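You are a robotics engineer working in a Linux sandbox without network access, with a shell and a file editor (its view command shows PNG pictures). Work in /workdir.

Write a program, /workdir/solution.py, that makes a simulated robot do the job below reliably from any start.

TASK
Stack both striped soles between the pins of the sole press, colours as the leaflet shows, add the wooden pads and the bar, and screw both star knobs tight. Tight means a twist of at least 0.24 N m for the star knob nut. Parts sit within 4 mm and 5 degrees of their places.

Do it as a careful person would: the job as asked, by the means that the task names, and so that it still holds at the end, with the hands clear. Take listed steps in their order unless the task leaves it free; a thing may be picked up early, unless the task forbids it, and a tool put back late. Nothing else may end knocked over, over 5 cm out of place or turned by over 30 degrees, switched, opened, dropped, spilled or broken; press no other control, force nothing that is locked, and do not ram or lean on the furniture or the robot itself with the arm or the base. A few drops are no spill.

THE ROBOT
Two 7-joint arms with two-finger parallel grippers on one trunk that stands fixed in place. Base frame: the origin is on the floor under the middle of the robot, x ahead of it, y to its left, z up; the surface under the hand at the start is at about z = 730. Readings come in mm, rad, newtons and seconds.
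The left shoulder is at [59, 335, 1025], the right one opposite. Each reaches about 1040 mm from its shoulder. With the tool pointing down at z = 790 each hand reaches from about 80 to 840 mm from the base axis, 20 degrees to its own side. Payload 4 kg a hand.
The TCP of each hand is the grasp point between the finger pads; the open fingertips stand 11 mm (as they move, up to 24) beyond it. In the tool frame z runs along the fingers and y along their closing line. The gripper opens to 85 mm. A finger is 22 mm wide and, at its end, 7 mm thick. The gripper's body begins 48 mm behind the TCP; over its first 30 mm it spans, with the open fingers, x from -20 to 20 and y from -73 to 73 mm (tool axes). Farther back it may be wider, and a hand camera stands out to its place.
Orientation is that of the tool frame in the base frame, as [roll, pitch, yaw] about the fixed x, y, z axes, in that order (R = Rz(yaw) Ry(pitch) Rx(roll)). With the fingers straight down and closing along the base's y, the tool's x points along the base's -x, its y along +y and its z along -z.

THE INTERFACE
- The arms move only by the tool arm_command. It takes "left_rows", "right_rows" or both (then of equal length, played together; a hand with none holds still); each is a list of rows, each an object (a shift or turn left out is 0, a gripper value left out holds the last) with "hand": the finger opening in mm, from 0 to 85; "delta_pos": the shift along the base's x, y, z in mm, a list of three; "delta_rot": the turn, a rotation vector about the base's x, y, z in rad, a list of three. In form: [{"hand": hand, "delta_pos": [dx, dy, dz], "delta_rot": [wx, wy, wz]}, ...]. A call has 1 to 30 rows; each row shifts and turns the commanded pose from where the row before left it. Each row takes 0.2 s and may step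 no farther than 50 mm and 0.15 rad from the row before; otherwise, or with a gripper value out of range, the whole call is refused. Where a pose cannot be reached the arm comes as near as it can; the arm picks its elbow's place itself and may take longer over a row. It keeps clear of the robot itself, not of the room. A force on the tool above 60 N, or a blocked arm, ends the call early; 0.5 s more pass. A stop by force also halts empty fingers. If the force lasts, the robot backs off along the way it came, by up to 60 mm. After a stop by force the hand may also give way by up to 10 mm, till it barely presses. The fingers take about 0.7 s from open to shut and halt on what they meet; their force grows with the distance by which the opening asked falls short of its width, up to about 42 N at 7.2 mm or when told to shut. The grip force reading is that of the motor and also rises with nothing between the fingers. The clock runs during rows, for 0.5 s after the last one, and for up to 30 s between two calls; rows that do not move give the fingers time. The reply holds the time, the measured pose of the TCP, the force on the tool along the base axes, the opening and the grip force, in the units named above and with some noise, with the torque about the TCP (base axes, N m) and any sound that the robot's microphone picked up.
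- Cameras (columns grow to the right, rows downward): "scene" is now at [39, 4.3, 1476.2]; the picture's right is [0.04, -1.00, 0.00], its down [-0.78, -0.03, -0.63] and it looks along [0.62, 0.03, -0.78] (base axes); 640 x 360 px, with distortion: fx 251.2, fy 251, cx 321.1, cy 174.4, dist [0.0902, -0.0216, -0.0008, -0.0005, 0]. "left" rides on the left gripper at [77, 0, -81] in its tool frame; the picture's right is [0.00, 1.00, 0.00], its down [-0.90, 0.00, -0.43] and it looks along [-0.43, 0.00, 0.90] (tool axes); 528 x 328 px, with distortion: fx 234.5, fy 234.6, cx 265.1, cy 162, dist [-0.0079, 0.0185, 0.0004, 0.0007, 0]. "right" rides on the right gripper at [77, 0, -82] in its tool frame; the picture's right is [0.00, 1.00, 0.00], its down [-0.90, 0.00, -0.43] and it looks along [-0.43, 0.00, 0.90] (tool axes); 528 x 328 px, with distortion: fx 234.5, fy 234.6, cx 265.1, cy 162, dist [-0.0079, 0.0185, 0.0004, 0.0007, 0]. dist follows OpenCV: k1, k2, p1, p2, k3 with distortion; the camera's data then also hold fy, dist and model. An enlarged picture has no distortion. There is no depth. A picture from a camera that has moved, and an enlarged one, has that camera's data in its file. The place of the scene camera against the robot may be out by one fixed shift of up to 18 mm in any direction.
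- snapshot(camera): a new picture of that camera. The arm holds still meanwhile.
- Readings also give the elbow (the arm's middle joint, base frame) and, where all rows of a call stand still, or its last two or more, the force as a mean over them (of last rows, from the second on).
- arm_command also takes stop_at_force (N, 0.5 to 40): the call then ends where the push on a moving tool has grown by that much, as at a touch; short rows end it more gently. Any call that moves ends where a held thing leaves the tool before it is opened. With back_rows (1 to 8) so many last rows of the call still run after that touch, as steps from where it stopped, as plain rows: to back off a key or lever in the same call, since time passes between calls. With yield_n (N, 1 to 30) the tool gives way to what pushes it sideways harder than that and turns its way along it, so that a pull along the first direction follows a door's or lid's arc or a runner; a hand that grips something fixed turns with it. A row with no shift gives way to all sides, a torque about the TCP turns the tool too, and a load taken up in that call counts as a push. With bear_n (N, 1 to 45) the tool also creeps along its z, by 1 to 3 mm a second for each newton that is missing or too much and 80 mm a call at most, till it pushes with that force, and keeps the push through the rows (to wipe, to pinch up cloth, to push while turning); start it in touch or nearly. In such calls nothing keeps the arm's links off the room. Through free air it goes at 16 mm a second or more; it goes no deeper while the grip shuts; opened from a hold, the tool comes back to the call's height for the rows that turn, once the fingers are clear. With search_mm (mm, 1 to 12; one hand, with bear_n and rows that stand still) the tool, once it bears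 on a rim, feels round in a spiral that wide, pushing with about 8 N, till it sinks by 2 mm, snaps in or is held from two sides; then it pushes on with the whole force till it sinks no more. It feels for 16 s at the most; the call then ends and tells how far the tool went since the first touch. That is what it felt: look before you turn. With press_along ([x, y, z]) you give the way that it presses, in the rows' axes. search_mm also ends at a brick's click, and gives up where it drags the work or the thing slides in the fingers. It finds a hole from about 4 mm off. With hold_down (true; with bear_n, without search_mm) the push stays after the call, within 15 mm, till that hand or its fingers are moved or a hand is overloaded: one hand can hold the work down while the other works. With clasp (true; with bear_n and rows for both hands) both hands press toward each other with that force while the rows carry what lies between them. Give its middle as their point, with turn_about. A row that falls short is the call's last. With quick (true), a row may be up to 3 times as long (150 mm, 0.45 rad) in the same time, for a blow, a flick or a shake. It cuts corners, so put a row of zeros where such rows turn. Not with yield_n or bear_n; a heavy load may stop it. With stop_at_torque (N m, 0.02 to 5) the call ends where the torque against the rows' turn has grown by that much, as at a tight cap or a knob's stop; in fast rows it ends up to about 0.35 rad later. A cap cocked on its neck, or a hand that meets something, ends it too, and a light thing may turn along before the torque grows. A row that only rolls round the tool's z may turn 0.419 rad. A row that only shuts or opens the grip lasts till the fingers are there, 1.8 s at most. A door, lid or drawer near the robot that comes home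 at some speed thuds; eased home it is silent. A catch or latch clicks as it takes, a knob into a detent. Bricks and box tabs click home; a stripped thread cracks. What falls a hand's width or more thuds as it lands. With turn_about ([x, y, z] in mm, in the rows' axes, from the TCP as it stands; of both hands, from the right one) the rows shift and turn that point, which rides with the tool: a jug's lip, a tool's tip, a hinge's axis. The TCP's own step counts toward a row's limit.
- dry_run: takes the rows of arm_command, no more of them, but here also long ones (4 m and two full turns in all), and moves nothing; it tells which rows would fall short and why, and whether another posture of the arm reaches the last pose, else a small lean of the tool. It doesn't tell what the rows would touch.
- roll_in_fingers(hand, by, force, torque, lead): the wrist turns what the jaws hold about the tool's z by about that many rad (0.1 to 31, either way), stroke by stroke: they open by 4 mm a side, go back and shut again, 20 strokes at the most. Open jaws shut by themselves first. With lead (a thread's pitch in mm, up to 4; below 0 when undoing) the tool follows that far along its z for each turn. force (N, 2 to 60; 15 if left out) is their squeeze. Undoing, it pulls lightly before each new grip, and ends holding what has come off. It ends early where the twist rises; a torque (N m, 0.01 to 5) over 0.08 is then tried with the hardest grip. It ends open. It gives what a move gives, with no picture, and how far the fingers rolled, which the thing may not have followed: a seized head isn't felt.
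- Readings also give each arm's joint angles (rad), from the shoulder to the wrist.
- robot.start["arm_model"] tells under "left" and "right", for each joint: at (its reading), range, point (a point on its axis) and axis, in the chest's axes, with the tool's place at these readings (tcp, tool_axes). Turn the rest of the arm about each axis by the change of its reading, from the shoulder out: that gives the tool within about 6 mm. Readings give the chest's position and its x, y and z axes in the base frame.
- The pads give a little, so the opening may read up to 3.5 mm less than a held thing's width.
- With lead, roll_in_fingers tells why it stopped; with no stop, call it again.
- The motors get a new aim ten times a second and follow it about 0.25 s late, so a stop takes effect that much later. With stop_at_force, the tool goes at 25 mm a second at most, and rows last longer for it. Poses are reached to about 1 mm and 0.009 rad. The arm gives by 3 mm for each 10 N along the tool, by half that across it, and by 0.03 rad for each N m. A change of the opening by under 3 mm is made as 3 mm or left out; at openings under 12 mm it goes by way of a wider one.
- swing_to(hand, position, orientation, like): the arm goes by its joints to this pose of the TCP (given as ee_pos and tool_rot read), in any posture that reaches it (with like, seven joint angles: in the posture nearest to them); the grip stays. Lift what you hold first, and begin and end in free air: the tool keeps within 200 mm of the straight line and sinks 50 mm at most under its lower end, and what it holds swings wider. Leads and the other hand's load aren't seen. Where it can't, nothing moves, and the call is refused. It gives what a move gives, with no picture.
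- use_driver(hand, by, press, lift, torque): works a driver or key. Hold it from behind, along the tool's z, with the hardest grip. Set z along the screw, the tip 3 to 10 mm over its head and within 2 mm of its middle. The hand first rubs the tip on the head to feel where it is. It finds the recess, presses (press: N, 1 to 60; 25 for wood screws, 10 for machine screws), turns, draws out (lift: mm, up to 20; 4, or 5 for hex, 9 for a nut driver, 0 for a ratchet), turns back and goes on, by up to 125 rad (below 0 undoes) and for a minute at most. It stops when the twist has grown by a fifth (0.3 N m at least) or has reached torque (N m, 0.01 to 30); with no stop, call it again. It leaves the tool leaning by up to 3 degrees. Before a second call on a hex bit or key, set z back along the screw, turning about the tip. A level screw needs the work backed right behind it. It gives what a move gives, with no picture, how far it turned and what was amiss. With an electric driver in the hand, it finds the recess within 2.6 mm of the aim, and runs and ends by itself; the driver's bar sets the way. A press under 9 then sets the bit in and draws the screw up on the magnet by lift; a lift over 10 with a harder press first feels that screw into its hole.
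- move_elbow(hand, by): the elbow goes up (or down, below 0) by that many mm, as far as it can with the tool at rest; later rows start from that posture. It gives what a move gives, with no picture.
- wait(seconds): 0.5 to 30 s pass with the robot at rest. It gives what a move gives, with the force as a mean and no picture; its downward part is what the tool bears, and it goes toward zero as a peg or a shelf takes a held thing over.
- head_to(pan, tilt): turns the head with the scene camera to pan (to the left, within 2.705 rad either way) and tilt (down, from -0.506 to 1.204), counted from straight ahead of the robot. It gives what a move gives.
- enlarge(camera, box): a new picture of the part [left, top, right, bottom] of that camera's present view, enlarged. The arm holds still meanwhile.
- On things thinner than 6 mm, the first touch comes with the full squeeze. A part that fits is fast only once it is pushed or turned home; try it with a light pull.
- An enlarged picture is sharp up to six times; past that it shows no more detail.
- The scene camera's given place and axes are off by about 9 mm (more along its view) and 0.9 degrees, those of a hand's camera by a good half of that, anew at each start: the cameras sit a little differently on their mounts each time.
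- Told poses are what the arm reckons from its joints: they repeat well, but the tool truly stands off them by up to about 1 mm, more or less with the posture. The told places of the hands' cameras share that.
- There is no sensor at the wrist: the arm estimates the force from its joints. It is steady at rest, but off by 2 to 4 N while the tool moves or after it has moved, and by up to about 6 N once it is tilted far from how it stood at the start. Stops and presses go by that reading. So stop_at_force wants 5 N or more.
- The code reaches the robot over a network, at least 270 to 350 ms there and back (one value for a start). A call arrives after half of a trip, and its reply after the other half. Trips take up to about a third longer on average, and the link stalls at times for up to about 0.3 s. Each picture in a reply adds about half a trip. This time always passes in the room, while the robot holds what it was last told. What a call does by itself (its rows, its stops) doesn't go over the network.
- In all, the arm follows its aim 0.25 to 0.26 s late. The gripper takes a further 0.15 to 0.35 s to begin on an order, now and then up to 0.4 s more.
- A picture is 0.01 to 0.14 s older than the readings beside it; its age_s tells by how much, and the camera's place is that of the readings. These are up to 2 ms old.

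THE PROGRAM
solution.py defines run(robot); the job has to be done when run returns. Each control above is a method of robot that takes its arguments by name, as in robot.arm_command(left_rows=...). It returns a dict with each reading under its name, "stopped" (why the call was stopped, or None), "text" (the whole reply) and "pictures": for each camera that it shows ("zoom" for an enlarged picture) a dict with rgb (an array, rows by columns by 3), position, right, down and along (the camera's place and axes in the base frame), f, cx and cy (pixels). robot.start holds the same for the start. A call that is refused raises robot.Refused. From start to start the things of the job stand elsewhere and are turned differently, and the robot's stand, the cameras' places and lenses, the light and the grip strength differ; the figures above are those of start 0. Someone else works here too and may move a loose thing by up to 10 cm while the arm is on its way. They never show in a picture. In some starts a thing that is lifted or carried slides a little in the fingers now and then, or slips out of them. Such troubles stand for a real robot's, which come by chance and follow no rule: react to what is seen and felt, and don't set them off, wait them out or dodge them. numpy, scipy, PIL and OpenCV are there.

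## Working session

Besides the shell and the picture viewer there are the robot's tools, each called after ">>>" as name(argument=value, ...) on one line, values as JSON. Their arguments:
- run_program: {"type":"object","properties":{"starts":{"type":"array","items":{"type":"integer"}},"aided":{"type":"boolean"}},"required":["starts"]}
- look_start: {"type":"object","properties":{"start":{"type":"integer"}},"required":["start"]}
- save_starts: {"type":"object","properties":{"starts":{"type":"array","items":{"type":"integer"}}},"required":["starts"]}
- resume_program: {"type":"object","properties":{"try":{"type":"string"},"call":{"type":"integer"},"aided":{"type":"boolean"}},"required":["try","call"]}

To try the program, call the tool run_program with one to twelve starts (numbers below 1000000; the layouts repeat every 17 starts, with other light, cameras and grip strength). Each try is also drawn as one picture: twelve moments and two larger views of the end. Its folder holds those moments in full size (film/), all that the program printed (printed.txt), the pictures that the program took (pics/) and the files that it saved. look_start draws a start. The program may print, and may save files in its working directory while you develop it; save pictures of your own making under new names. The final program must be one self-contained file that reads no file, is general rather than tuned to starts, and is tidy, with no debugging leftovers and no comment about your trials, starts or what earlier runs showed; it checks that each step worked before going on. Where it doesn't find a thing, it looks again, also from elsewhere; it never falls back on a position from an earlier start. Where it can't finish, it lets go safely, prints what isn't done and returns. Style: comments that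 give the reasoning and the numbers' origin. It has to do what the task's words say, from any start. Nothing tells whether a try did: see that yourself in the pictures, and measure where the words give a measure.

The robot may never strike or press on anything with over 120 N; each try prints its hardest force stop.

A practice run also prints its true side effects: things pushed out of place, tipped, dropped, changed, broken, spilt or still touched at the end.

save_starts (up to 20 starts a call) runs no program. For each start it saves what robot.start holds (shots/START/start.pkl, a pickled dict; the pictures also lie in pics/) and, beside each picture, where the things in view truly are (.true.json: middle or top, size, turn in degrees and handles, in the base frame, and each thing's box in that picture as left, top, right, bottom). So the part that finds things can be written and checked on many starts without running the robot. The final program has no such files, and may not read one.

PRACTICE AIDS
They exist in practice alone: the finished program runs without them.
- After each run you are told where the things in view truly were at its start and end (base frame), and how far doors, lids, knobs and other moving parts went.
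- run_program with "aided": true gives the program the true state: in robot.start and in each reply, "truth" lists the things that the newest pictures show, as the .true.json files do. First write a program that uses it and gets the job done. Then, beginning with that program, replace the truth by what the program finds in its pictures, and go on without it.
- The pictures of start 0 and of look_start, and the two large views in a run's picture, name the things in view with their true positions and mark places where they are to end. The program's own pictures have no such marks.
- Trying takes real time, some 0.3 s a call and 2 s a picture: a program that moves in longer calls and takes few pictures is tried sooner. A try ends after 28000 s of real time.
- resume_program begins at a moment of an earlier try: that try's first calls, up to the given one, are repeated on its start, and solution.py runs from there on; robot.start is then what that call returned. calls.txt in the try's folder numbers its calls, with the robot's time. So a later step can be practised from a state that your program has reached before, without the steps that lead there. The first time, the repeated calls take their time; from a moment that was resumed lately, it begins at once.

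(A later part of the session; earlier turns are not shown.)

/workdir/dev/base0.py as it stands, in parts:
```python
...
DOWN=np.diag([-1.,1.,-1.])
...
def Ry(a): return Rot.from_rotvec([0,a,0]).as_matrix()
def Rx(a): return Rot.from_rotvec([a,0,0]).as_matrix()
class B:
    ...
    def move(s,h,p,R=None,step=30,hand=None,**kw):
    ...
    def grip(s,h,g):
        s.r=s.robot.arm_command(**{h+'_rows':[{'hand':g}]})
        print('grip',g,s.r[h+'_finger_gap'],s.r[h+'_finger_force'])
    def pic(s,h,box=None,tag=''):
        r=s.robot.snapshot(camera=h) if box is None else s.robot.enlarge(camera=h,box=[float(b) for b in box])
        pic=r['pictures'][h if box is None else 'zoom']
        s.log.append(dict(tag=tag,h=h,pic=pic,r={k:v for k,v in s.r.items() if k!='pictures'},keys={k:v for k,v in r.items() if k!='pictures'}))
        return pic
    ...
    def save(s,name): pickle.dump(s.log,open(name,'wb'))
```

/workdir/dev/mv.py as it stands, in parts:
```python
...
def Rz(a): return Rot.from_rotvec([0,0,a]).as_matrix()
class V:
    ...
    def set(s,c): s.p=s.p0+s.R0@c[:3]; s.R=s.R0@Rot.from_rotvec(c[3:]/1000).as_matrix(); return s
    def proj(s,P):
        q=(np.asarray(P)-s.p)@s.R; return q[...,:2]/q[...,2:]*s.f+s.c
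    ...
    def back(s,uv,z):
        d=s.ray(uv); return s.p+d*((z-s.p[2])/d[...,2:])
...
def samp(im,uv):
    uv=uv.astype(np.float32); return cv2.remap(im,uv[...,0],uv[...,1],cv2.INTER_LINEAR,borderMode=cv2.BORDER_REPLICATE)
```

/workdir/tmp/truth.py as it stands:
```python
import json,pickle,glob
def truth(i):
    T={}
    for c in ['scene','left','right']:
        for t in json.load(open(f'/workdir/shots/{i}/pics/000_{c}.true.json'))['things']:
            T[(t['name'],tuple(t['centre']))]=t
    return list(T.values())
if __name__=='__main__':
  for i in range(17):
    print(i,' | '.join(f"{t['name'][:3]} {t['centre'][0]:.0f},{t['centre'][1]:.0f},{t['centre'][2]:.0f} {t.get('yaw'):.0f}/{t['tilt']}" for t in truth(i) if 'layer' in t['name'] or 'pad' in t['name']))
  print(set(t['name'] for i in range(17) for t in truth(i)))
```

View /workdir/tmp/all.png

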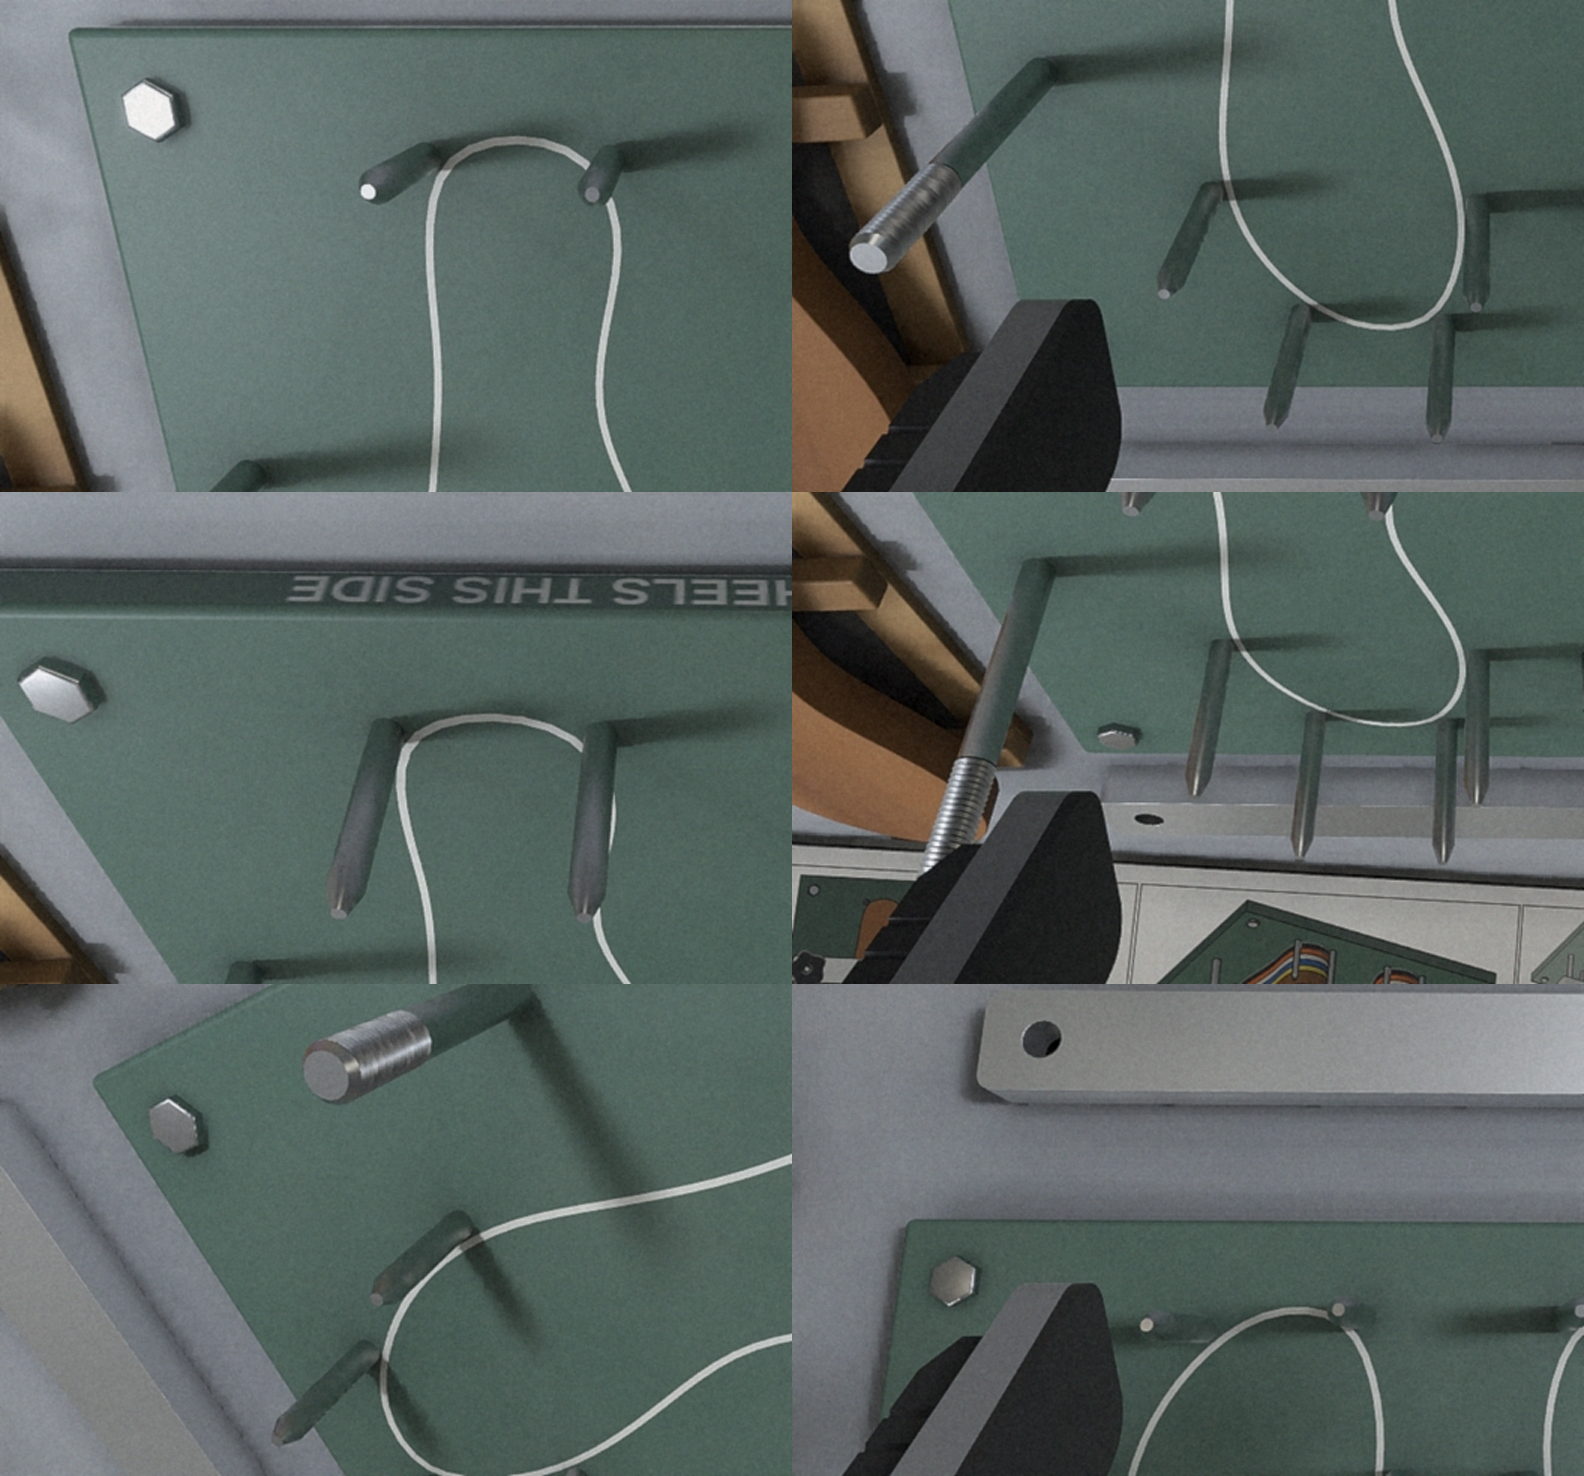

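```bash
cd /workdir; python3 - <<'EOF'
import sys; sys.path.insert(0,'dev')
from mv import *
np.set_printoptions(suppress=True,precision=2)
x,S,VS=pickle.load(open('tmp/fit1.pkl','rb'))
idx=(1,3,6,8,14,22)
def ray(p):
    k=(p[1]//492)*2+p[0]//792; v=VS[idx[k]]; uv=(np.array([p[0]%792,p[1]%492])+.5)/1.5-.5
    d=v.ray(uv); o=v.p.copy(); d/=np.linalg.norm(d)
    if k==5: d=d*[1,-1,1]; o=o*[1,-1,1]
    return o,d
def tri(name,*ps):
    A=np.zeros((3,3));b=np.zeros(3)
    for p in ps:
        o,d=ray(p); M=np.eye(3)-np.outer(d,d); A+=M;b+=M@o
    X=np.linalg.solve(A,b); print(name,X,[round(np.linalg.norm(np.cross(X-ray(p)[0],ray(p)[1])),2) for p in ps], 'clear',round(np.linalg.norm(S-X[:2],axis=1).min(),2))
def pl(name,p,z):
    o,d=ray(p); print(name,o+d*(z-o[2])/d[2])
tri('heel out',(368,191),(338,913))
tri('heel in',(592,194),(585,916))
tri('ball out',(1164,293),(1195,794),(377,1299))
tri('ball in',(1476,307),(1477,803))
tri('toe out',(1273,425),(1300,855),(280,1440),(1146,1325))
tri('toe in',(1438,438),(1443,860),(1338,1310))
tri('stud',(868,258),(326,1075))
tri('bolt',(149,110),(57,692))
tri('bolt2',(1118,738),(174,1126),(953,1281))
tri('corner',(1085,752),(92,1080),(906,1220))
tri('thread start',(944,173),(976,762),(418,1032))
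pl('corner',(68,30),0)
pl('stud edge',(303,1075),79); pl('stud edge',(349,1075),79)
pl('hole',(1042,1039),2);pl('hole',(1023,1039),2);pl('hole',(1061,1039),2)
print(S[::4])
EOF
```

```text
heel out [-70.54 -67.07  41.82] [np.float64(0.03), np.float64(0.03)] clear 4.41
heel in [-69.98 -29.41  41.56] [np.float64(0.07), np.float64(0.07)] clear 4.57
ball out [ 32.85 -80.28  41.29] [np.float64(0.17), np.float64(0.12), np.float64(0.1)] clear 4.55
ball in [ 36.7  -14.52  41.13] [np.float64(0.11), np.float64(0.11)] clear 4.77
toe out [ 69.13 -60.83  41.44] [np.float64(0.16), np.float64(0.04), np.float64(0.09), np.float64(0.23)] clear 4.34
toe in [ 72.45 -23.56  41.51] [np.float64(0.38), np.float64(0.28), np.float64(0.22)] clear 4.73
stud [   0.34 -116.1    75.95] [np.float64(0.04), np.float64(0.04)] clear 42.12
bolt [ -79.63 -120.55    1.38] [np.float64(0.17), np.float64(0.17)] clear 56.8
bolt2 [  79.9  -119.81    2.18] [np.float64(0.12), np.float64(0.24), np.float64(0.15)] clear 57.63
corner [  94.14 -134.34   -0.66] [np.float64(0.1), np.float64(0.21), np.float64(0.13)] clear 77.36
thread start [  -1.25 -115.66   49.84] [np.float64(0.45), np.float64(0.45), np.float64(0.76)] clear 41.95
corner [ -94.15 -133.8     0.  ]
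stud edge [   1.43 -117.17   79.  ]
stud edge [  -4.3  -115.01   79.  ]
hole [ 138.99 -105.61    2.  ]
hole [ 138.96 -110.33    2.  ]
hole [ 139.01 -100.89    2.  ]
[[ 73.99 -39.53]
 [ 72.32 -47.8 ]
 [ 68.13 -55.25]
 [ 62.58 -61.52]
 [ 56.15 -66.82]
 [ 48.69 -71.08]
 [ 40.56 -74.14]
 [ 32.07 -75.79]
 [ 23.46 -76.28]
 [ 14.67 -75.66]
 [  5.83 -74.31]
 [ -3.   -72.72]
 [-11.84 -71.26]
 [-20.73 -70.07]
 [-29.68 -69.33]
 [-38.72 -69.08]
 [-47.72 -68.82]
 [-56.36 -67.93]
 [-64.33 -65.66]
 [-70.39 -60.91]
 [-73.58 -53.26]
 [-73.66 -44.55]
 [-70.68 -36.58]
 [-63.84 -30.96]
 [-54.98 -28.8 ]
 [-45.93 -29.5 ]
 [-37.17 -31.39]
 [-28.41 -33.09]
 [-19.54 -33.89]
 [-10.66 -33.01]
 [ -2.05 -30.64]
 [  6.32 -27.57]
 [ 14.71 -24.48]
 [ 23.26 -21.79]
 [ 32.02 -19.87]
 [ 40.97 -19.  ]
 [ 49.96 -19.43]
 [ 58.75 -21.29]
 [ 66.85 -25.  ]
 [ 72.45 -31.37]]
```

```bash
cd /workdir
cat dev/base0.py > solution.py; cat >> solution.py <<'EOF'
def run(robot):
    b=B(robot); h='right'
    b.move('left',[420,420,1060],Rz(-1.5)@DOWN)
    b.move('left',[420,420,1060],Rz(-3.14)@DOWN)
    b.move(h,[500,-200,1000],Rz(-1.5)@DOWN)
    N=Rz(-np.pi)@DOWN
    b.move(h,[500,-200,1000],N)
    r=robot.dry_run(right_rows=[{'delta_pos':[400,0,0]}]); print(r)
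    r=robot.dry_run(right_rows=[{'delta_rot':[0,0,-3.0]}]); print(r)
    r=robot.dry_run(right_rows=[{'delta_rot':[0,0,1.0]}]); print(r)
    b.move(h,[625,-22,830],N)
    b.pic(h,[100,0,430,205])
    for d in [(1,0,0),(1,0,0),(-1,0,0),(-1,0,0),(0,0,0),(0,.5,0),(0,.5,0),(0,-.5,0),(0,-.5,0),(0,0,10),(0,0,-10),(0,0,-10),(0,0,-10),(10,0,0),(-10,0,0),(0,10,0),(0,-10,0)]:
        b.r=robot.arm_command(right_rows=[{'delta_pos':list(d)}])
        print(d,b.r['right_ee_pos'],b.r['right_tool_rot'],b.r['right_force'])
        b.pic(h,[100,0,430,205])
    b.r=robot.wait(seconds=2);print(b.r['right_ee_pos'],b.r['right_tool_rot'],b.r['right_force']);b.pic(h,[100,0,430,205])
    b.save('small.pkl'); b.log=[]
    # the bar, gripped with a lean
    b.move(h,[625,-22,900],N)
    R=Ry(-0.2)@Rx(0.6)@Rz(np.pi/2)@N
    z=R[:,2]; print(z)
    G=np.array([789.3,19.5,738.5])-z*17
    b.move(h,G+[-30,0,110],R,hand=45)
    b.pic(h,[0,0,528,328]); b.pic('scene',[240,100,420,200])
    b.move(h,G+[0,0,30],R); b.pic(h,[0,0,528,328])
    b.move(h,G,R,step=4,stop_at_force=8); b.pic(h,[0,0,528,328])
    b.grip(h,0); b.pic(h,[0,0,528,328]); b.pic('scene',[280,110,380,166])
    b.move(h,G+[0,0,40],R,step=10); b.r=robot.wait(seconds=1); print(b.r['text'],[t for t in b.r['truth'] if 'bar' in t['name']])
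    b.pic(h,[0,0,528,328]);b.pic(h,[150,0,380,143]); b.pic('scene',[280,100,380,156])
    b.r=robot.wait(seconds=20); print([t for t in b.r['truth'] if 'bar' in t['name']])
    b.pic(h,[150,0,380,143])
    b.save('bar.pkl')
EOF
```

```text
(no output)
```

>>> run_program(starts=[0], aided=true)

```text
start 0: the program ran to its end; ended at 85 s after 63 calls; force stops 0; side effects: sole bar is still touched; picture: runs/006_start0/film.png
truly, at the start (base frame, mm): black sole layer middle [723.0, 334.0, 745.0], turned 84.0 degrees; orange sole layer middle [553.0, 440.0, 745.0], turned 84.0 degrees; white sole layer middle [714.0, 246.0, 745.0], turned 84.0 degrees; blue sole layer middle [535.0, 265.0, 745.0], turned 84.0 degrees; yellow sole layer middle [732.0, 422.0, 745.0], turned 84.0 degrees; pressure pad middle [544.0, 353.0, 749.0], turned 84.0 degrees; black sole layer middle [533.0, -267.0, 745.0], turned -87.0 degrees; orange sole layer middle [717.0, -344.0, 745.0], turned -87.0 degrees; white sole layer middle [527.0, -180.0, 745.0], turned -87.0 degrees; blue sole layer middle [712.0, -257.0, 745.0], turned -87.0 degrees; yellow sole layer middle [538.0, -355.0, 745.0], turned -87.0 degrees; pressure pad middle [707.0, -169.0, 749.0], turned -87.0 degrees; press bar middle [789.0, 20.0, 737.0], turned -90.0 degrees; star knob nut middle [532.0, 108.0, 740.0], turned 135.0 degrees; star knob nut middle [492.0, -22.0, 740.0], turned 129.0 degrees; slatted rest middle [623.0, -262.0, 736.0], turned -87.0 degrees
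truly, at the end (base frame, mm): black sole layer middle [723.0, 334.0, 745.0], turned 84.0 degrees; orange sole layer middle [553.0, 440.0, 745.0], turned 84.0 degrees; white sole layer middle [714.0, 246.0, 745.0], turned 84.0 degrees; blue sole layer middle [535.0, 265.0, 745.0], turned 84.0 degrees; yellow sole layer middle [732.0, 422.0, 745.0], turned 84.0 degrees; pressure pad middle [544.0, 353.0, 749.0], turned 84.0 degrees; black sole layer middle [533.0, -267.0, 745.0], turned -87.0 degrees; orange sole layer middle [717.0, -344.0, 745.0], turned -87.0 degrees; white sole layer middle [527.0, -180.0, 745.0], turned -87.0 degrees; blue sole layer middle [712.0, -257.0, 745.0], turned -87.0 degrees; yellow sole layer middle [538.0, -355.0, 745.0], turned -87.0 degrees; pressure pad middle [707.0, -169.0, 749.0], turned -87.0 degrees; press bar middle [790.0, 19.0, 767.0], turned -90.0 degrees; star knob nut middle [532.0, 108.0, 740.0], turned 135.0 degrees; star knob nut middle [492.0, -22.0, 740.0], turned 129.0 degrees; leaflet middle [955.0, -80.0, 863.0], turned -98.0 degrees
3, -21.8, 830.2] [-3.14, -0.002, 0.002] [-0.5, -1.0, -0.9]
(0, 0, -10) [625.5, -21.8, 820.1] [-3.138, -0.002, 0.002] [-0.1, -1.5, -1.0]
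(0, 0, -10) [625.2, -21.5, 809.4] [-3.14, -0.002, 0.002] [0.3, -1.1, 0.3]
(10, 0, 0) [635.2, -21.9, 809.5] [-3.14, 0.0, 0.002] [-0.5, -0.6, -0.8]
(-10, 0, 0) [624.8, -21.8, 809.9] [-3.14, -0.002, 0.002] [1.1, -0.9, -2.2]
(0, 10, 0) [625.7, -11.5, 810.3] [-3.14, -0.002, 0.002] [-0.9, -1.3, -1.1]
(0, -10, 0) [624.7, -21.8, 809.8] [-3.138, -0.002, 0.002] [0.1, 0.5, -1.3]
[624.8, -21.8, 809.6] [-3.14, -0.002, 0.002] [0.3, 0.3, -1.3]
right moved to [625 -22 900] err [ 0.5 -0.1 -0.1] F [0.1, -1.2, -1.1] [0.431, 0.935, -0.176, 0.86, 0.143, 1.354, -0.565]
[ 0.16396887  0.56464247 -0.80888385]
right moved to [756.5   9.9 862.3] err [ 1.3  0.7 -0.5] F [1.3, -1.5, -1.4] [-0.003, 1.215, -0.845, 0.819, 0.305, 0.908, 1.262]
right moved to [786.5   9.9 782.3] err [-0.4  0.2  0.4] F [-0.9, -1.0, -1.2] [0.04, 1.382, -0.831, 0.656, 0.311, 0.904, 1.356]
STOP stopped in row 9 (right hand): the force on the tool changed by as much as was asked; the commanded pose now lies on the row's line, as far along as the tool got
right moved to [786.5   9.9 752.3] err [0.7 0.1 6.9] F [-1.0, -1.6, 0.9] [0.04, 1.422, -0.833, 0.642, 0.305, 0.883, 1.382]
grip 0 26.1 41.6
right moved to [786.5   9.9 792.3] err [-0.5 -0.  -2.7] F [1.1, -1.7, -3.9] [0.038, 1.374, -0.831, 0.654, 0.298, 0.913, 1.36]
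t: 61.8
left_ee_pos: [420.2, 350.8, 1060.6]
left_tool_rot: [3.14, 0.0, 2.07]
left_force: [-1.2, 1.0, -0.9]
left_mean force: [-1.18, 1.02, -0.9]
left_ft_torque: [-0.14, 0.06, -0.21]
left_finger_gap: 85.0
left_finger_force: 0.1
left_joint angles: [-0.791, 1.098, -2.162, 1.649, 0.984, 2.047, 3.061]
left_elbow: [311.1, 604.8, 1220.9]
right_ee_pos: [786.0, 9.9, 789.5]
right_tool_rot: [2.899, -0.591, 1.703]
right_force: [1.1, -1.7, -3.9]
right_mean force: [1.05, -1.65, -3.88]
right_ft_torque: [0.25, 0.0, 0.29]
right_finger_gap: 26.1
right_finger_force: 41.8
right_joint angles: [0.038, 1.374, -0.831, 0.654, 0.298, 0.913, 1.36]
right_elbow: [472.0, -322.2, 1112.1]
chest position: [0.2, 0.0, 1025.0]
chest axes: [[1.0, 0.0, -0.0001], [0.0, 1.0, 0.0], [0.0001, 0.0, 1.0]]
head pan, tilt: [0.045, 0.895] [{'name': 'press bar', 'centre': [790.0, 19.0, 767.0], 'size': [262.0, 26.0, 14.0], 'yaw': -90.0, 'tilt': 11, 'foot_top_z': [758.0, 777.0]}]
[{'name': 'press bar', 'centre': [790.0, 19.0, 767.0], 'size': [262.0, 26.0, 14.0], 'yaw': -90.0, 'tilt': 11, 'foot_top_z': [758.0, 777.0]}]
```

```bash
cd /workdir; head -26 runs/006_start0/printed.txt | cut -c1-420; cat > dev/mont.py <<'EOF'
import sys,cv2,numpy as np
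def mont(ims,cols=3,size=(528,328),out='/workdir/tmp/all.png',labels=None):
    a=[]
    for i,im in enumerate(ims):
        l=labels[i] if labels else str(i)
        if isinstance(im,str): l=im.split('/')[-1][:-4]; im=cv2.imread(im)
        im=cv2.resize(np.ascontiguousarray(im),size,interpolation=cv2.INTER_AREA if im.shape[1]>size[0] else cv2.INTER_LINEAR); cv2.putText(im,l,(5,16),0,0.5,(0,0,255),1); a.append(im)
    while len(a)%cols: a.append(a[0]*0)
    cv2.imwrite(out,np.vstack([np.hstack(a[i:i+cols]) for i in range(0,len(a),cols)]))
if __name__=='__main__': mont(sys.argv[1:])
EOF
python3 dev/mont.py $(ls runs/006_start0/pics/*.png | tail -10 | head -9)
python3 - <<'EOF'
import sys; sys.path.insert(0,'dev')
from mv import *
np.set_printoptions(suppress=True,linewidth=200,precision=2)
L=pickle.load(open('runs/006_start0/small.pkl','rb'))
x,S,_=pickle.load(open('tmp/fit1.pkl','rb'))
t=np.roll(S,-1,0)-np.roll(S,1,0); t/=np.linalg.norm(t,axis=1)[:,None]
def model(S):
    A=np.vstack([S,S*[1,-1]]); return np.c_[A,0*A[:,0]]@Rz(x[9]/1000).T+x[6:9]
W=model(S);T=model(S+t*.1)
for l in L:
    v=V(l['pic']); c=x[:6].copy()
    for rng in (3,1.5,1.5):
        v.set(c); uv=v.proj(W); t=v.proj(T)-uv; t/=np.linalg.norm(t,axis=1)[:,None]; n=np.c_[t[:,1],-t[:,0]]
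        sc=v.f/((W-v.p)@v.R[:,2]); s=np.linspace(-1,1,81)
        g=cv2.GaussianBlur(v.rgb.min(2).astype(np.float32),(0,0),max(.7,sc.mean()*.4))
        pr=samp(g,uv[:,None]+n[:,None]*(s[None,:,None]*(rng+1)*sc[:,None,None]))
        k=pr.argmax(1); ok=(k>3)&(k<77)&(pr.max(1)>1.35*np.maximum(pr[:,0],pr[:,-1]))&(uv>5).all(1)&(uv<[523,323]).all(1)
        w=np.clip(pr-(pr.max(1)*.6+.4*np.maximum(pr[:,0],pr[:,-1]))[:,None],0,None)+1e-9
        q=uv+n*((w*s).sum(1)/w.sum(1)*(rng+1)*sc)[:,None]
        c=least_squares(lambda c:(((v.set(c).proj(W)-q)*n).sum(1)/sc)[ok],c,loss='cauchy',f_scale=.15).x
    v.set(c); tcp=np.array(l['r']['right_ee_pos']); R=Rot.from_euler('xyz',l['r']['right_tool_rot']).as_matrix()
    if l is L[0]: m=v.R.T@(tcp-v.p); m0=v.R0.T@(tcp-v.p0); Rm=v.R.T@R; Rm0=v.R0.T@R
    true=v.p+v.R@m; Rt=v.R@Rm
    print(true,'tcp-true',tcp-true,Rot.from_matrix(R@Rt.T).as_rotvec()*1e3,'cam-true',v.p0+v.R0@m0-true,Rot.from_matrix(v.R0@Rm0@Rt.T).as_rotvec()*1e3)
EOF
```

```text
left moved to [ 420  420 1060] err [  0.9 -67.9   0.7] F [-0.1, 0.7, -0.7] [-0.792, 1.101, -2.164, 1.648, 0.986, 2.049, 3.063]
left moved to [ 420  420 1060] err [  0.1 -69.3   0.8] F [-0.5, -0.1, 0.0] [-0.789, 1.098, -2.162, 1.649, 0.984, 2.049, 3.061]
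right moved to [ 500 -200 1000] err [0.9 0.5 0.6] F [-0.6, 0.7, 0.0] [-0.101, 0.466, -0.595, 1.491, 0.267, 1.269, 1.121]
right moved to [ 500 -200 1000] err [-0.7  0.5  0.8] F [0.7, 0.2, -1.1] [0.147, 0.407, -0.209, 1.503, 0.091, 1.243, -0.368]
{'stopped': None, 'text': 'right hand would fall short: row 1 (row 1: joint 4 at its end (1 is at the shoulder); short by 173.0 mm and 0.0 rad; no clear posture reaches the last pose from here)', 'right hand would fall short': 'row 1 (row 1: joint 4 at its end (1 is at the shoulder); short by 173.0 mm and 0.0 rad; no clear posture reaches the last pose from here)', 'truth': [{'name': 'black sole layer', 'centre': [72
{'stopped': None, 'text': 'every row is in reach', 'every row is in reach': '', 'truth': [{'name': 'black sole layer', 'centre': [723.0, 334.0, 745.0], 'size': [59.0, 149.0, 6.0], 'yaw': 84.0, 'tilt': 180, 'foot_top_z': [742.0, 748.0]}, {'name': 'orange sole layer', 'centre': [553.0, 440.0, 745.0], 'size': [59.0, 149.0, 6.0], 'yaw': 84.0, 'tilt': 180, 'foot_top_z': [742.0, 748.0]}, {'name': 'white sole layer', 'centr
{'stopped': None, 'text': 'every row is in reach', 'every row is in reach': '', 'truth': [{'name': 'black sole layer', 'centre': [723.0, 334.0, 745.0], 'size': [59.0, 149.0, 6.0], 'yaw': 84.0, 'tilt': 180, 'foot_top_z': [742.0, 748.0]}, {'name': 'orange sole layer', 'centre': [553.0, 440.0, 745.0], 'size': [59.0, 149.0, 6.0], 'yaw': 84.0, 'tilt': 180, 'foot_top_z': [742.0, 748.0]}, {'name': 'white sole layer', 'centr
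right moved to [625 -22 830] err [ 0.7  0.4 -1. ] F [-1.1, -0.7, -1.1] [0.435, 1.0, -0.157, 0.956, 0.141, 1.194, -0.571]
(1, 0, 0) [626.6, -21.6, 829.7] [-3.14, -0.002, 0.002] [-1.4, -0.8, -1.2]
(1, 0, 0) [627.9, -21.7, 829.7] [-3.14, -0.002, 0.002] [-1.1, -0.3, -0.9]
(-1, 0, 0) [626.5, -21.7, 829.6] [-3.14, -0.002, 0.002] [-0.6, -0.6, -0.5]
(-1, 0, 0) [625.4, -21.8, 829.6] [-3.14, -0.002, 0.002] [-0.5, -0.5, -0.4]
(0, 0, 0) [625.5, -21.8, 829.5] [-3.14, -0.002, 0.002] [-0.6, -0.5, -0.6]
(0, 0.5, 0) [625.5, -21.8, 829.6] [-3.14, -0.002, 0.002] [-0.5, -0.5, -0.5]
(0, 0.5, 0) [625.3, -20.8, 829.6] [-3.14, -0.002, 0.002] [-0.1, -0.7, -0.5]
(0, -0.5, 0) [625.4, -20.9, 829.6] [-3.14, -0.002, 0.002] [-0.2, -0.6, -0.4]
(0, -0.5, 0) [625.6, -22.0, 829.6] [-3.14, -0.002, 0.002] [0.0, -0.6, -0.4]
(0, 0, 10) [625.5, -21.9, 839.7] [-3.138, -0.002, 0.002] [0.0, -1.0, -1.5]
(0, 0, -10) [625.3, -21.8, 830.2] [-3.14, -0.002, 0.002] [-0.5, -1.0, -0.9]
(0, 0, -10) [625.5, -21.8, 820.1] [-3.138, -0.002, 0.002] [-0.1, -1.5, -1.0]
(0, 0, -10) [625.2, -21.5, 809.4] [-3.14, -0.002, 0.002] [0.3, -1.1, 0.3]
(10, 0, 0) [635.2, -21.9, 809.5] [-3.14, 0.0, 0.002] [-0.5, -0.6, -0.8]
(-10, 0, 0) [624.8, -21.8, 809.9] [-3.14, -0.002, 0.002] [1.1, -0.9, -2.2]
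(0, 10, 0) [625.7, -11.5, 810.3] [-3.14, -0.002, 0.002] [-0.9, -1.3, -1.1]
(0, -10, 0) [624.7, -21.8, 809.8] [-3.138, -0.002, 0.002] [0.1, 0.5, -1.3]
[624.8, -21.8, 809.6] [-3.14, -0.002, 0.002] [0.3, 0.3, -1.3]
[625.7 -21.6 829. ] tcp-true [0. 0. 0.] [-0.  0. -0.] cam-true [0. 0. 0.] [-0.  0. -0.]
[626.53 -21.65 828.93] tcp-true [0.07 0.05 0.77] [ 0.04 -2.15  0.04] cam-true [ 0.02 -0.15 -0.19] [0.15 0.34 0.12]
[627.56 -21.62 828.95] tcp-true [ 0.34 -0.08  0.75] [ 0.17 -2.25  0.04] cam-true [-0.01 -0.15 -0.01] [ 0.19  0.29 -0.33]
[626.58 -21.67 829.19] tcp-true [-0.08 -0.03  0.41] [-0.25 -1.71 -0.04] cam-true [-0.21 -0.11  0.03] [-0.09  0.61 -0.22]
[625.59 -21.7  829.18] tcp-true [-0.19 -0.1   0.42] [ 0.01 -1.85 -0.05] cam-true [-0.19 -0.19 -0.08] [ 0.05  0.1  -0.05]
[625.56 -21.73 829.01] tcp-true [-0.06 -0.07  0.49] [-0.01 -2.17 -0.03] cam-true [-0.18 -0.17 -0.09] [-0.06  0.05 -0.01]
[625.55 -21.73 829.02] tcp-true [-0.05 -0.07  0.58] [ 0.   -2.11 -0.08] cam-true [-0.17 -0.18 -0.11] [-0.05  0.12 -0.05]
[625.49 -20.74 828.9 ] tcp-true [-0.19 -0.06  0.7 ] [ 0.28 -2.12  0.02] cam-true [-0.21 -0.06 -0.08] [ 0.13  0.2  -0.14]
[625.56 -20.71 829.07] tcp-true [-0.16 -0.19  0.53] [ 0.31 -2.24 -0.05] cam-true [-0.17 -0.08 -0.07] [ 0.27 -0.15 -0.24]
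[625.61 -21.76 829.15] tcp-true [-0.01 -0.24  0.45] [-0.05 -1.88 -0.08] cam-true [-0.11 -0.1  -0.05] [ 0.4   0.13 -0.12]
[625.72 -21.84 839.45] tcp-true [-0.22 -0.06  0.25] [ 2.48 -2.1  -0.06] cam-true [-0.3  -0.04 -0.16] [ 0.62 -0.33 -0.14]
[625.14 -22.1  829.39] tcp-true [0.16 0.3  0.81] [ 0.46 -2.08  0.02] cam-true [ 0.17 -0.01  0.01] [ 0.39 -0.12 -0.01]
[625.49 -21.81 819.35] tcp-true [0.01 0.01 0.75] [ 1.96 -1.87  0.06] cam-true [-0.09 -0.06 -0.04] [ 0.31  0.21 -0.01]
[625.32 -21.85 808.95] tcp-true [-0.12  0.35  0.45] [-0.62 -1.77  0.19] cam-true [-0.14 -0.21  0.27] [-0.57  0.54 -0.28]
[634.99 -21.81 808.36] tcp-true [ 0.21 -0.09  1.14] [ 0.23 -0.57  0.1 ] cam-true [ 0.01 -0.22 -0.17] [0.08 0.64 0.35]
[624.81 -21.92 809.29] tcp-true [-0.01  0.12  0.61] [-0.47 -1.22  0.16] cam-true [-0.09 -0.22  0.1 ] [-0.18  0.56 -0.27]
[624.68 -11.36 808.53] tcp-true [ 1.02 -0.14  1.77] [ 0.6  -2.86 -0.29] cam-true [-0.16 -0.17  0.14] [ 0.25  0.12 -0.2 ]
[624.84 -21.67 809.18] tcp-true [-0.14 -0.13  0.62] [ 1.32 -1.02  0.23] cam-true [-0.14 -0.2  -0.07] [-0.52  1.02  0.04]
[624.76 -21.57 808.87] tcp-true [ 0.04 -0.23  0.73] [-0.54 -1.78  0.05] cam-true [-0.2  -0.22 -0.03] [-0.57  0.71 -0.04]
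```

View /workdir/tmp/all.png

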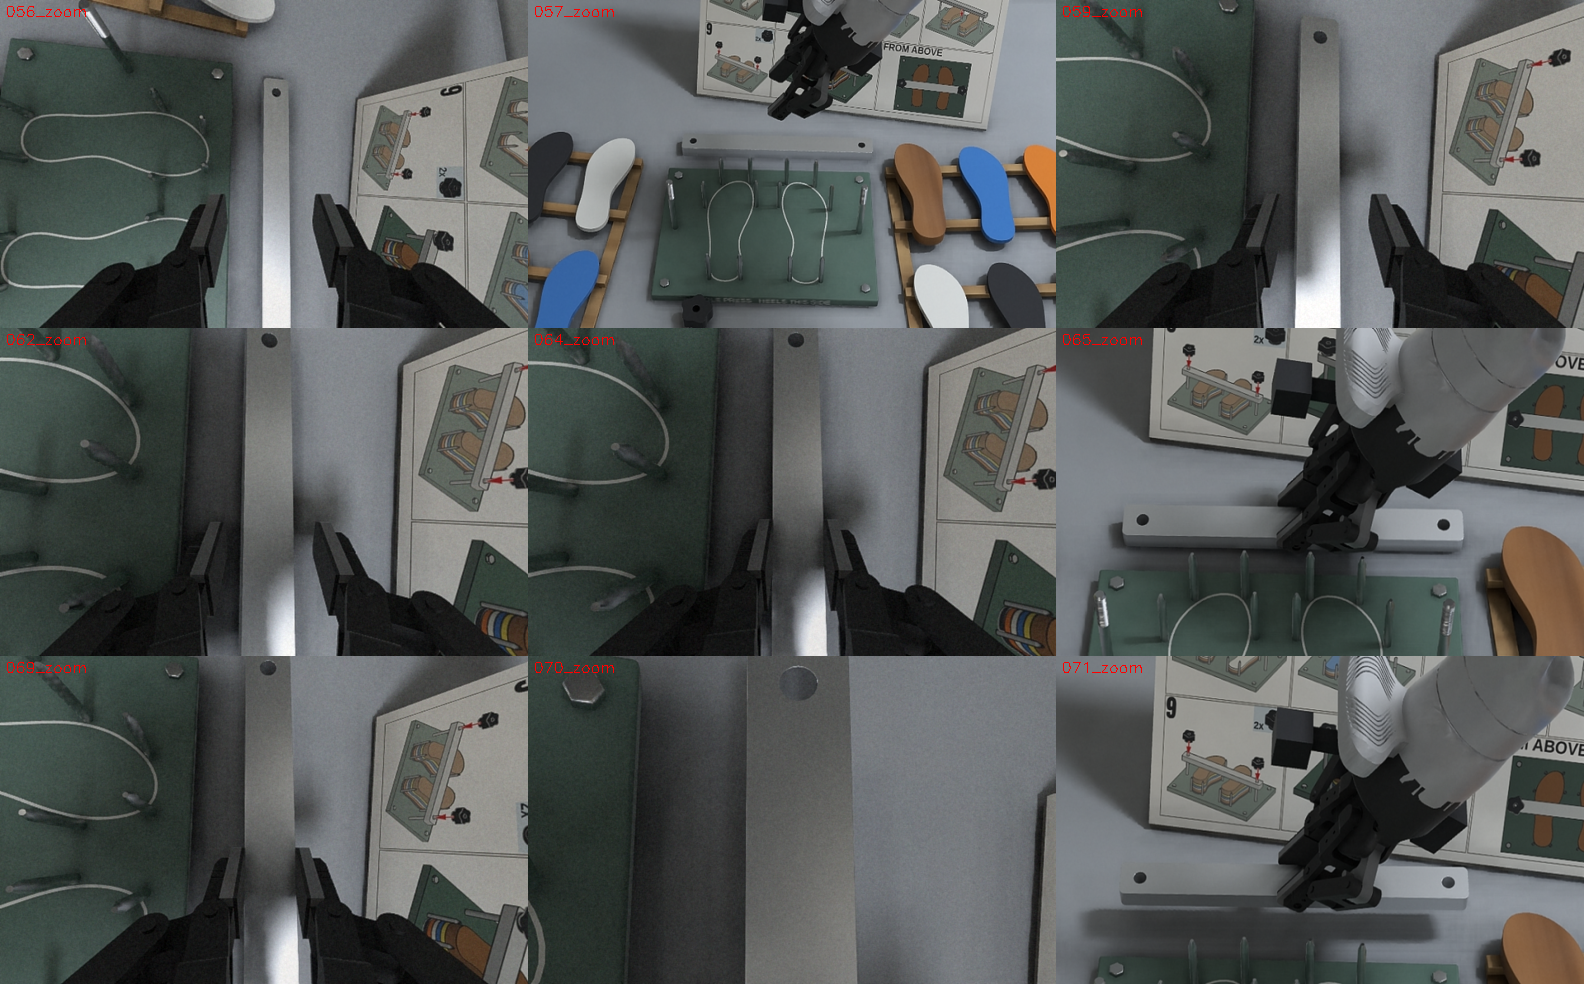

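```bash
cd /workdir
python3 - <<'EOF'
import sys; sys.path.insert(0,'dev')
from mv import *
from mont import mont
np.set_printoptions(suppress=True,linewidth=200,precision=2)
L=pickle.load(open('runs/005_start0/cal0.pkl','rb'))
x,S,_=pickle.load(open('tmp/fit1.pkl','rb'))
c=x[:6]
v=V(L[38]['pic']).set(c); g=cv2.GaussianBlur(v.rgb.mean(2).astype(np.float32),(0,0),1)
# hole centre
m=(g<12).astype(np.uint8); n,lab,st,ce=cv2.connectedComponentsWithStats(m); k=1+st[1:,4].argmax(); print(ce[k],st[k])
C=v.back(ce[k],751); print(C, v.p)
th=np.radians(np.arange(0,360,2)); r=np.arange(0,22,.05)
P=C+np.stack([np.outer(np.cos(th),r),np.outer(np.sin(th),r),np.zeros((180,len(r)))],-1)
pr=samp(g,v.proj(P)); d=np.gradient(ndi.gaussian_filter1d(pr,2,axis=1),axis=1)
ro=r[220+d[:,220:].argmax(1)]; ri=r[d[:,:130].argmax(1)]
F=np.fft.rfft(ro)/180; print([(k,round(abs(F[k])*2,2),round(np.degrees(np.angle(F[k])),1)) for k in (0,1,2,5,10,15,20)], ro.min(),ro.max(),np.median(ri))
print(ro[:37])
o=(np.clip(v.rgb/255.,0,1)**.5*255).astype(np.uint8)
v2=V(L[40]['pic']).set(c); o2=(np.clip(v2.rgb/255.,0,1)**.5*255).astype(np.uint8)
ph=-np.angle(F[5])/5; rr=abs(F[0])+2*abs(F[5])*np.cos(5*(th-ph))
C2=v2.back([299,129],751); print(C2)
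for z,R,col in((751,rr,(255,0,0)),(738,rr,(0,255,0)),(730,9+0*rr,(0,0,255))):
    for p in v2.proj(np.c_[C2[0]+R*np.cos(th),C2[1]+R*np.sin(th),z+0*th]): o2[int(round(p[1]))%328,int(round(p[0]))]=col
mont([o[:,:,::-1],o2[:,:,::-1]],2,(792,492))
# sole edge against the drawn outline
t=np.roll(S,-1,0)-np.roll(S,1,0); t/=np.linalg.norm(t,axis=1)[:,None]; N=np.c_[t[:,1],-t[:,0]]
S0=S+[0,47.63]
if (N*S0).sum()<0: N=-N
for i in (42,44):
    v=V(L[i]['pic']).set(c); g=cv2.GaussianBlur(v.rgb.mean(2).astype(np.float32),(0,0),.8); y=np.array([527,-180,748,np.radians(3),.75])
    def W(y,s=0): 
        A=S0[:,None]+N[:,None]*(y[4]+np.atleast_1d(s))[None,:,None]; return np.concatenate([A,0*A[...,:1]],-1)@Rz(y[3]).T+y[:3]
    for rng in (4,2,1.5,1.5):
        s=np.linspace(-rng,rng,81); pr=samp(g,v.proj(W(y,s))); d=np.gradient(ndi.gaussian_filter1d(pr,2,axis=1),axis=1); e=s[d.argmin(1)]
        q=v.proj(W(y,s))[np.arange(160),d.argmin(1)]; n=v.proj(W(y,1))[:,0]-v.proj(W(y))[:,0]; n/=(n**2).sum(1)[:,None]
        y=least_squares(lambda y:((v.proj(W(y)[:,0])-q)*n).sum(1),y,loss='cauchy',f_scale=.2).x
    print(y,np.degrees(y[3])); print(e[::4])
print((S0+N*.75).max(0),(S0+N*.75).min(0))
EOF
```

```text
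[304.58 151.65] [ 277  124   56   57 2514]
[491.68 -22.82 751.  ] [491.01 -18.77 936.61]
[(0, np.float64(34.63), np.float64(0.0)), (1, np.float64(0.66), np.float64(172.4)), (2, np.float64(0.75), np.float64(43.3)), (5, np.float64(1.41), np.float64(62.8)), (10, np.float64(0.14), np.float64(-116.0)), (15, np.float64(0.15), np.float64(-91.5)), (20, np.float64(0.06), np.float64(-127.2))] 14.700000000000001 21.75 3.85
[17.25 16.95 16.55 16.2  15.9  15.65 15.4  15.25 15.15 15.   14.95 15.05 15.15 15.25 15.4  15.6  15.85 16.15 16.45 16.8  17.05 17.3  17.6  17.95 18.15 18.25 18.35 18.5  18.65 18.5  18.35 18.25 18.15
 17.95 17.55 17.25 16.95]
[493.42 -23.47 751.  ]
[ 527.18 -180.17  747.52    0.06    0.74] 3.3042243723140845
[-1.05 -1.5  -1.39 -0.11 -0.04  0.19 -0.07 -0.07 -0.04  0.07  0.11  0.04 -0.19 -0.19  0.07 -0.07  0.11  0.07  0.    0.11 -0.26 -1.24  0.04 -0.04  0.11 -0.11  0.04  0.04 -0.04 -0.04  0.04  0.04  0.04
  0.    0.07 -0.04  0.04  0.19  1.27  0.6 ]
[ 527.12 -179.6   748.67    0.06    0.67] 3.3461365238807534
[-0.26  0.07  0.04  0.    0.34  0.79 -0.04  0.07  0.04 -0.23  0.22  0.11 -0.23  0.   -0.04  0.07 -0.07 -0.15  0.04 -0.04  0.    0.04  0.    0.07 -0.04  0.04  0.   -0.11  0.07  0.11 -0.07 -0.04 -0.07
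 -0.07 -0.04  0.19  0.15 -0.11  0.19  0.15]
[74.74 29.4 ] [-74.74 -29.4 ]
```

View /workdir/tmp/all.png

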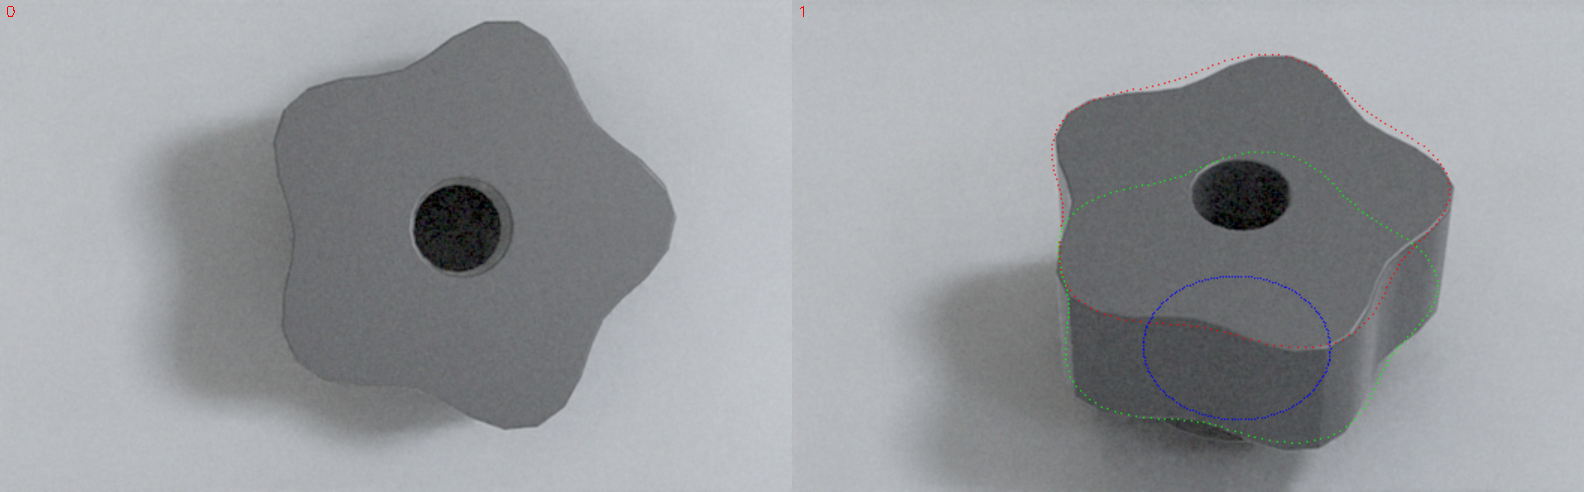

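>>> save_starts(starts=[17,18,19,20,21,22,23,24,25,26,27,28,29,30,31,32,33,34,35,36])

```text
shots/17: start.pkl, pics/000_scene.true.json, pics/000_right.true.json, pics/000_left.true.json
shots/18: start.pkl, pics/000_scene.true.json, pics/000_right.true.json, pics/000_left.true.json
shots/19: start.pkl, pics/000_scene.true.json, pics/000_right.true.json, pics/000_left.true.json
shots/20: start.pkl, pics/000_scene.true.json, pics/000_right.true.json, pics/000_left.true.json
shots/21: start.pkl, pics/000_scene.true.json, pics/000_right.true.json, pics/000_left.true.json
shots/22: start.pkl, pics/000_scene.true.json, pics/000_right.true.json, pics/000_left.true.json
shots/23: start.pkl, pics/000_scene.true.json, pics/000_right.true.json, pics/000_left.true.json
shots/24: start.pkl, pics/000_scene.true.json, pics/000_right.true.json, pics/000_left.true.json
shots/25: start.pkl, pics/000_scene.true.json, pics/000_right.true.json, pics/000_left.true.json
shots/26: start.pkl, pics/000_scene.true.json, pics/000_right.true.json, pics/000_left.true.json
shots/27: start.pkl, pics/000_scene.true.json, pics/000_right.true.json, pics/000_left.true.json
shots/28: start.pkl, pics/000_scene.true.json, pics/000_right.true.json, pics/000_left.true.json
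shots/29: start.pkl, pics/000_scene.true.json, pics/000_right.true.json, pics/000_left.true.json
shots/30: start.pkl, pics/000_scene.true.json, pics/000_right.true.json, pics/000_left.true.json
shots/31: start.pkl, pics/000_scene.true.json, pics/000_right.true.json, pics/000_left.true.json
shots/32: start.pkl, pics/000_scene.true.json, pics/000_right.true.json, pics/000_left.true.json
shots/33: start.pkl, pics/000_scene.true.json, pics/000_right.true.json, pics/000_left.true.json
shots/34: start.pkl, pics/000_scene.true.json, pics/000_right.true.json, pics/000_left.true.json
shots/35: start.pkl, pics/000_scene.true.json, pics/000_right.true.json, pics/000_left.true.json
shots/36: start.pkl, pics/000_scene.true.json, pics/000_right.true.json, pics/000_left.true.json
```

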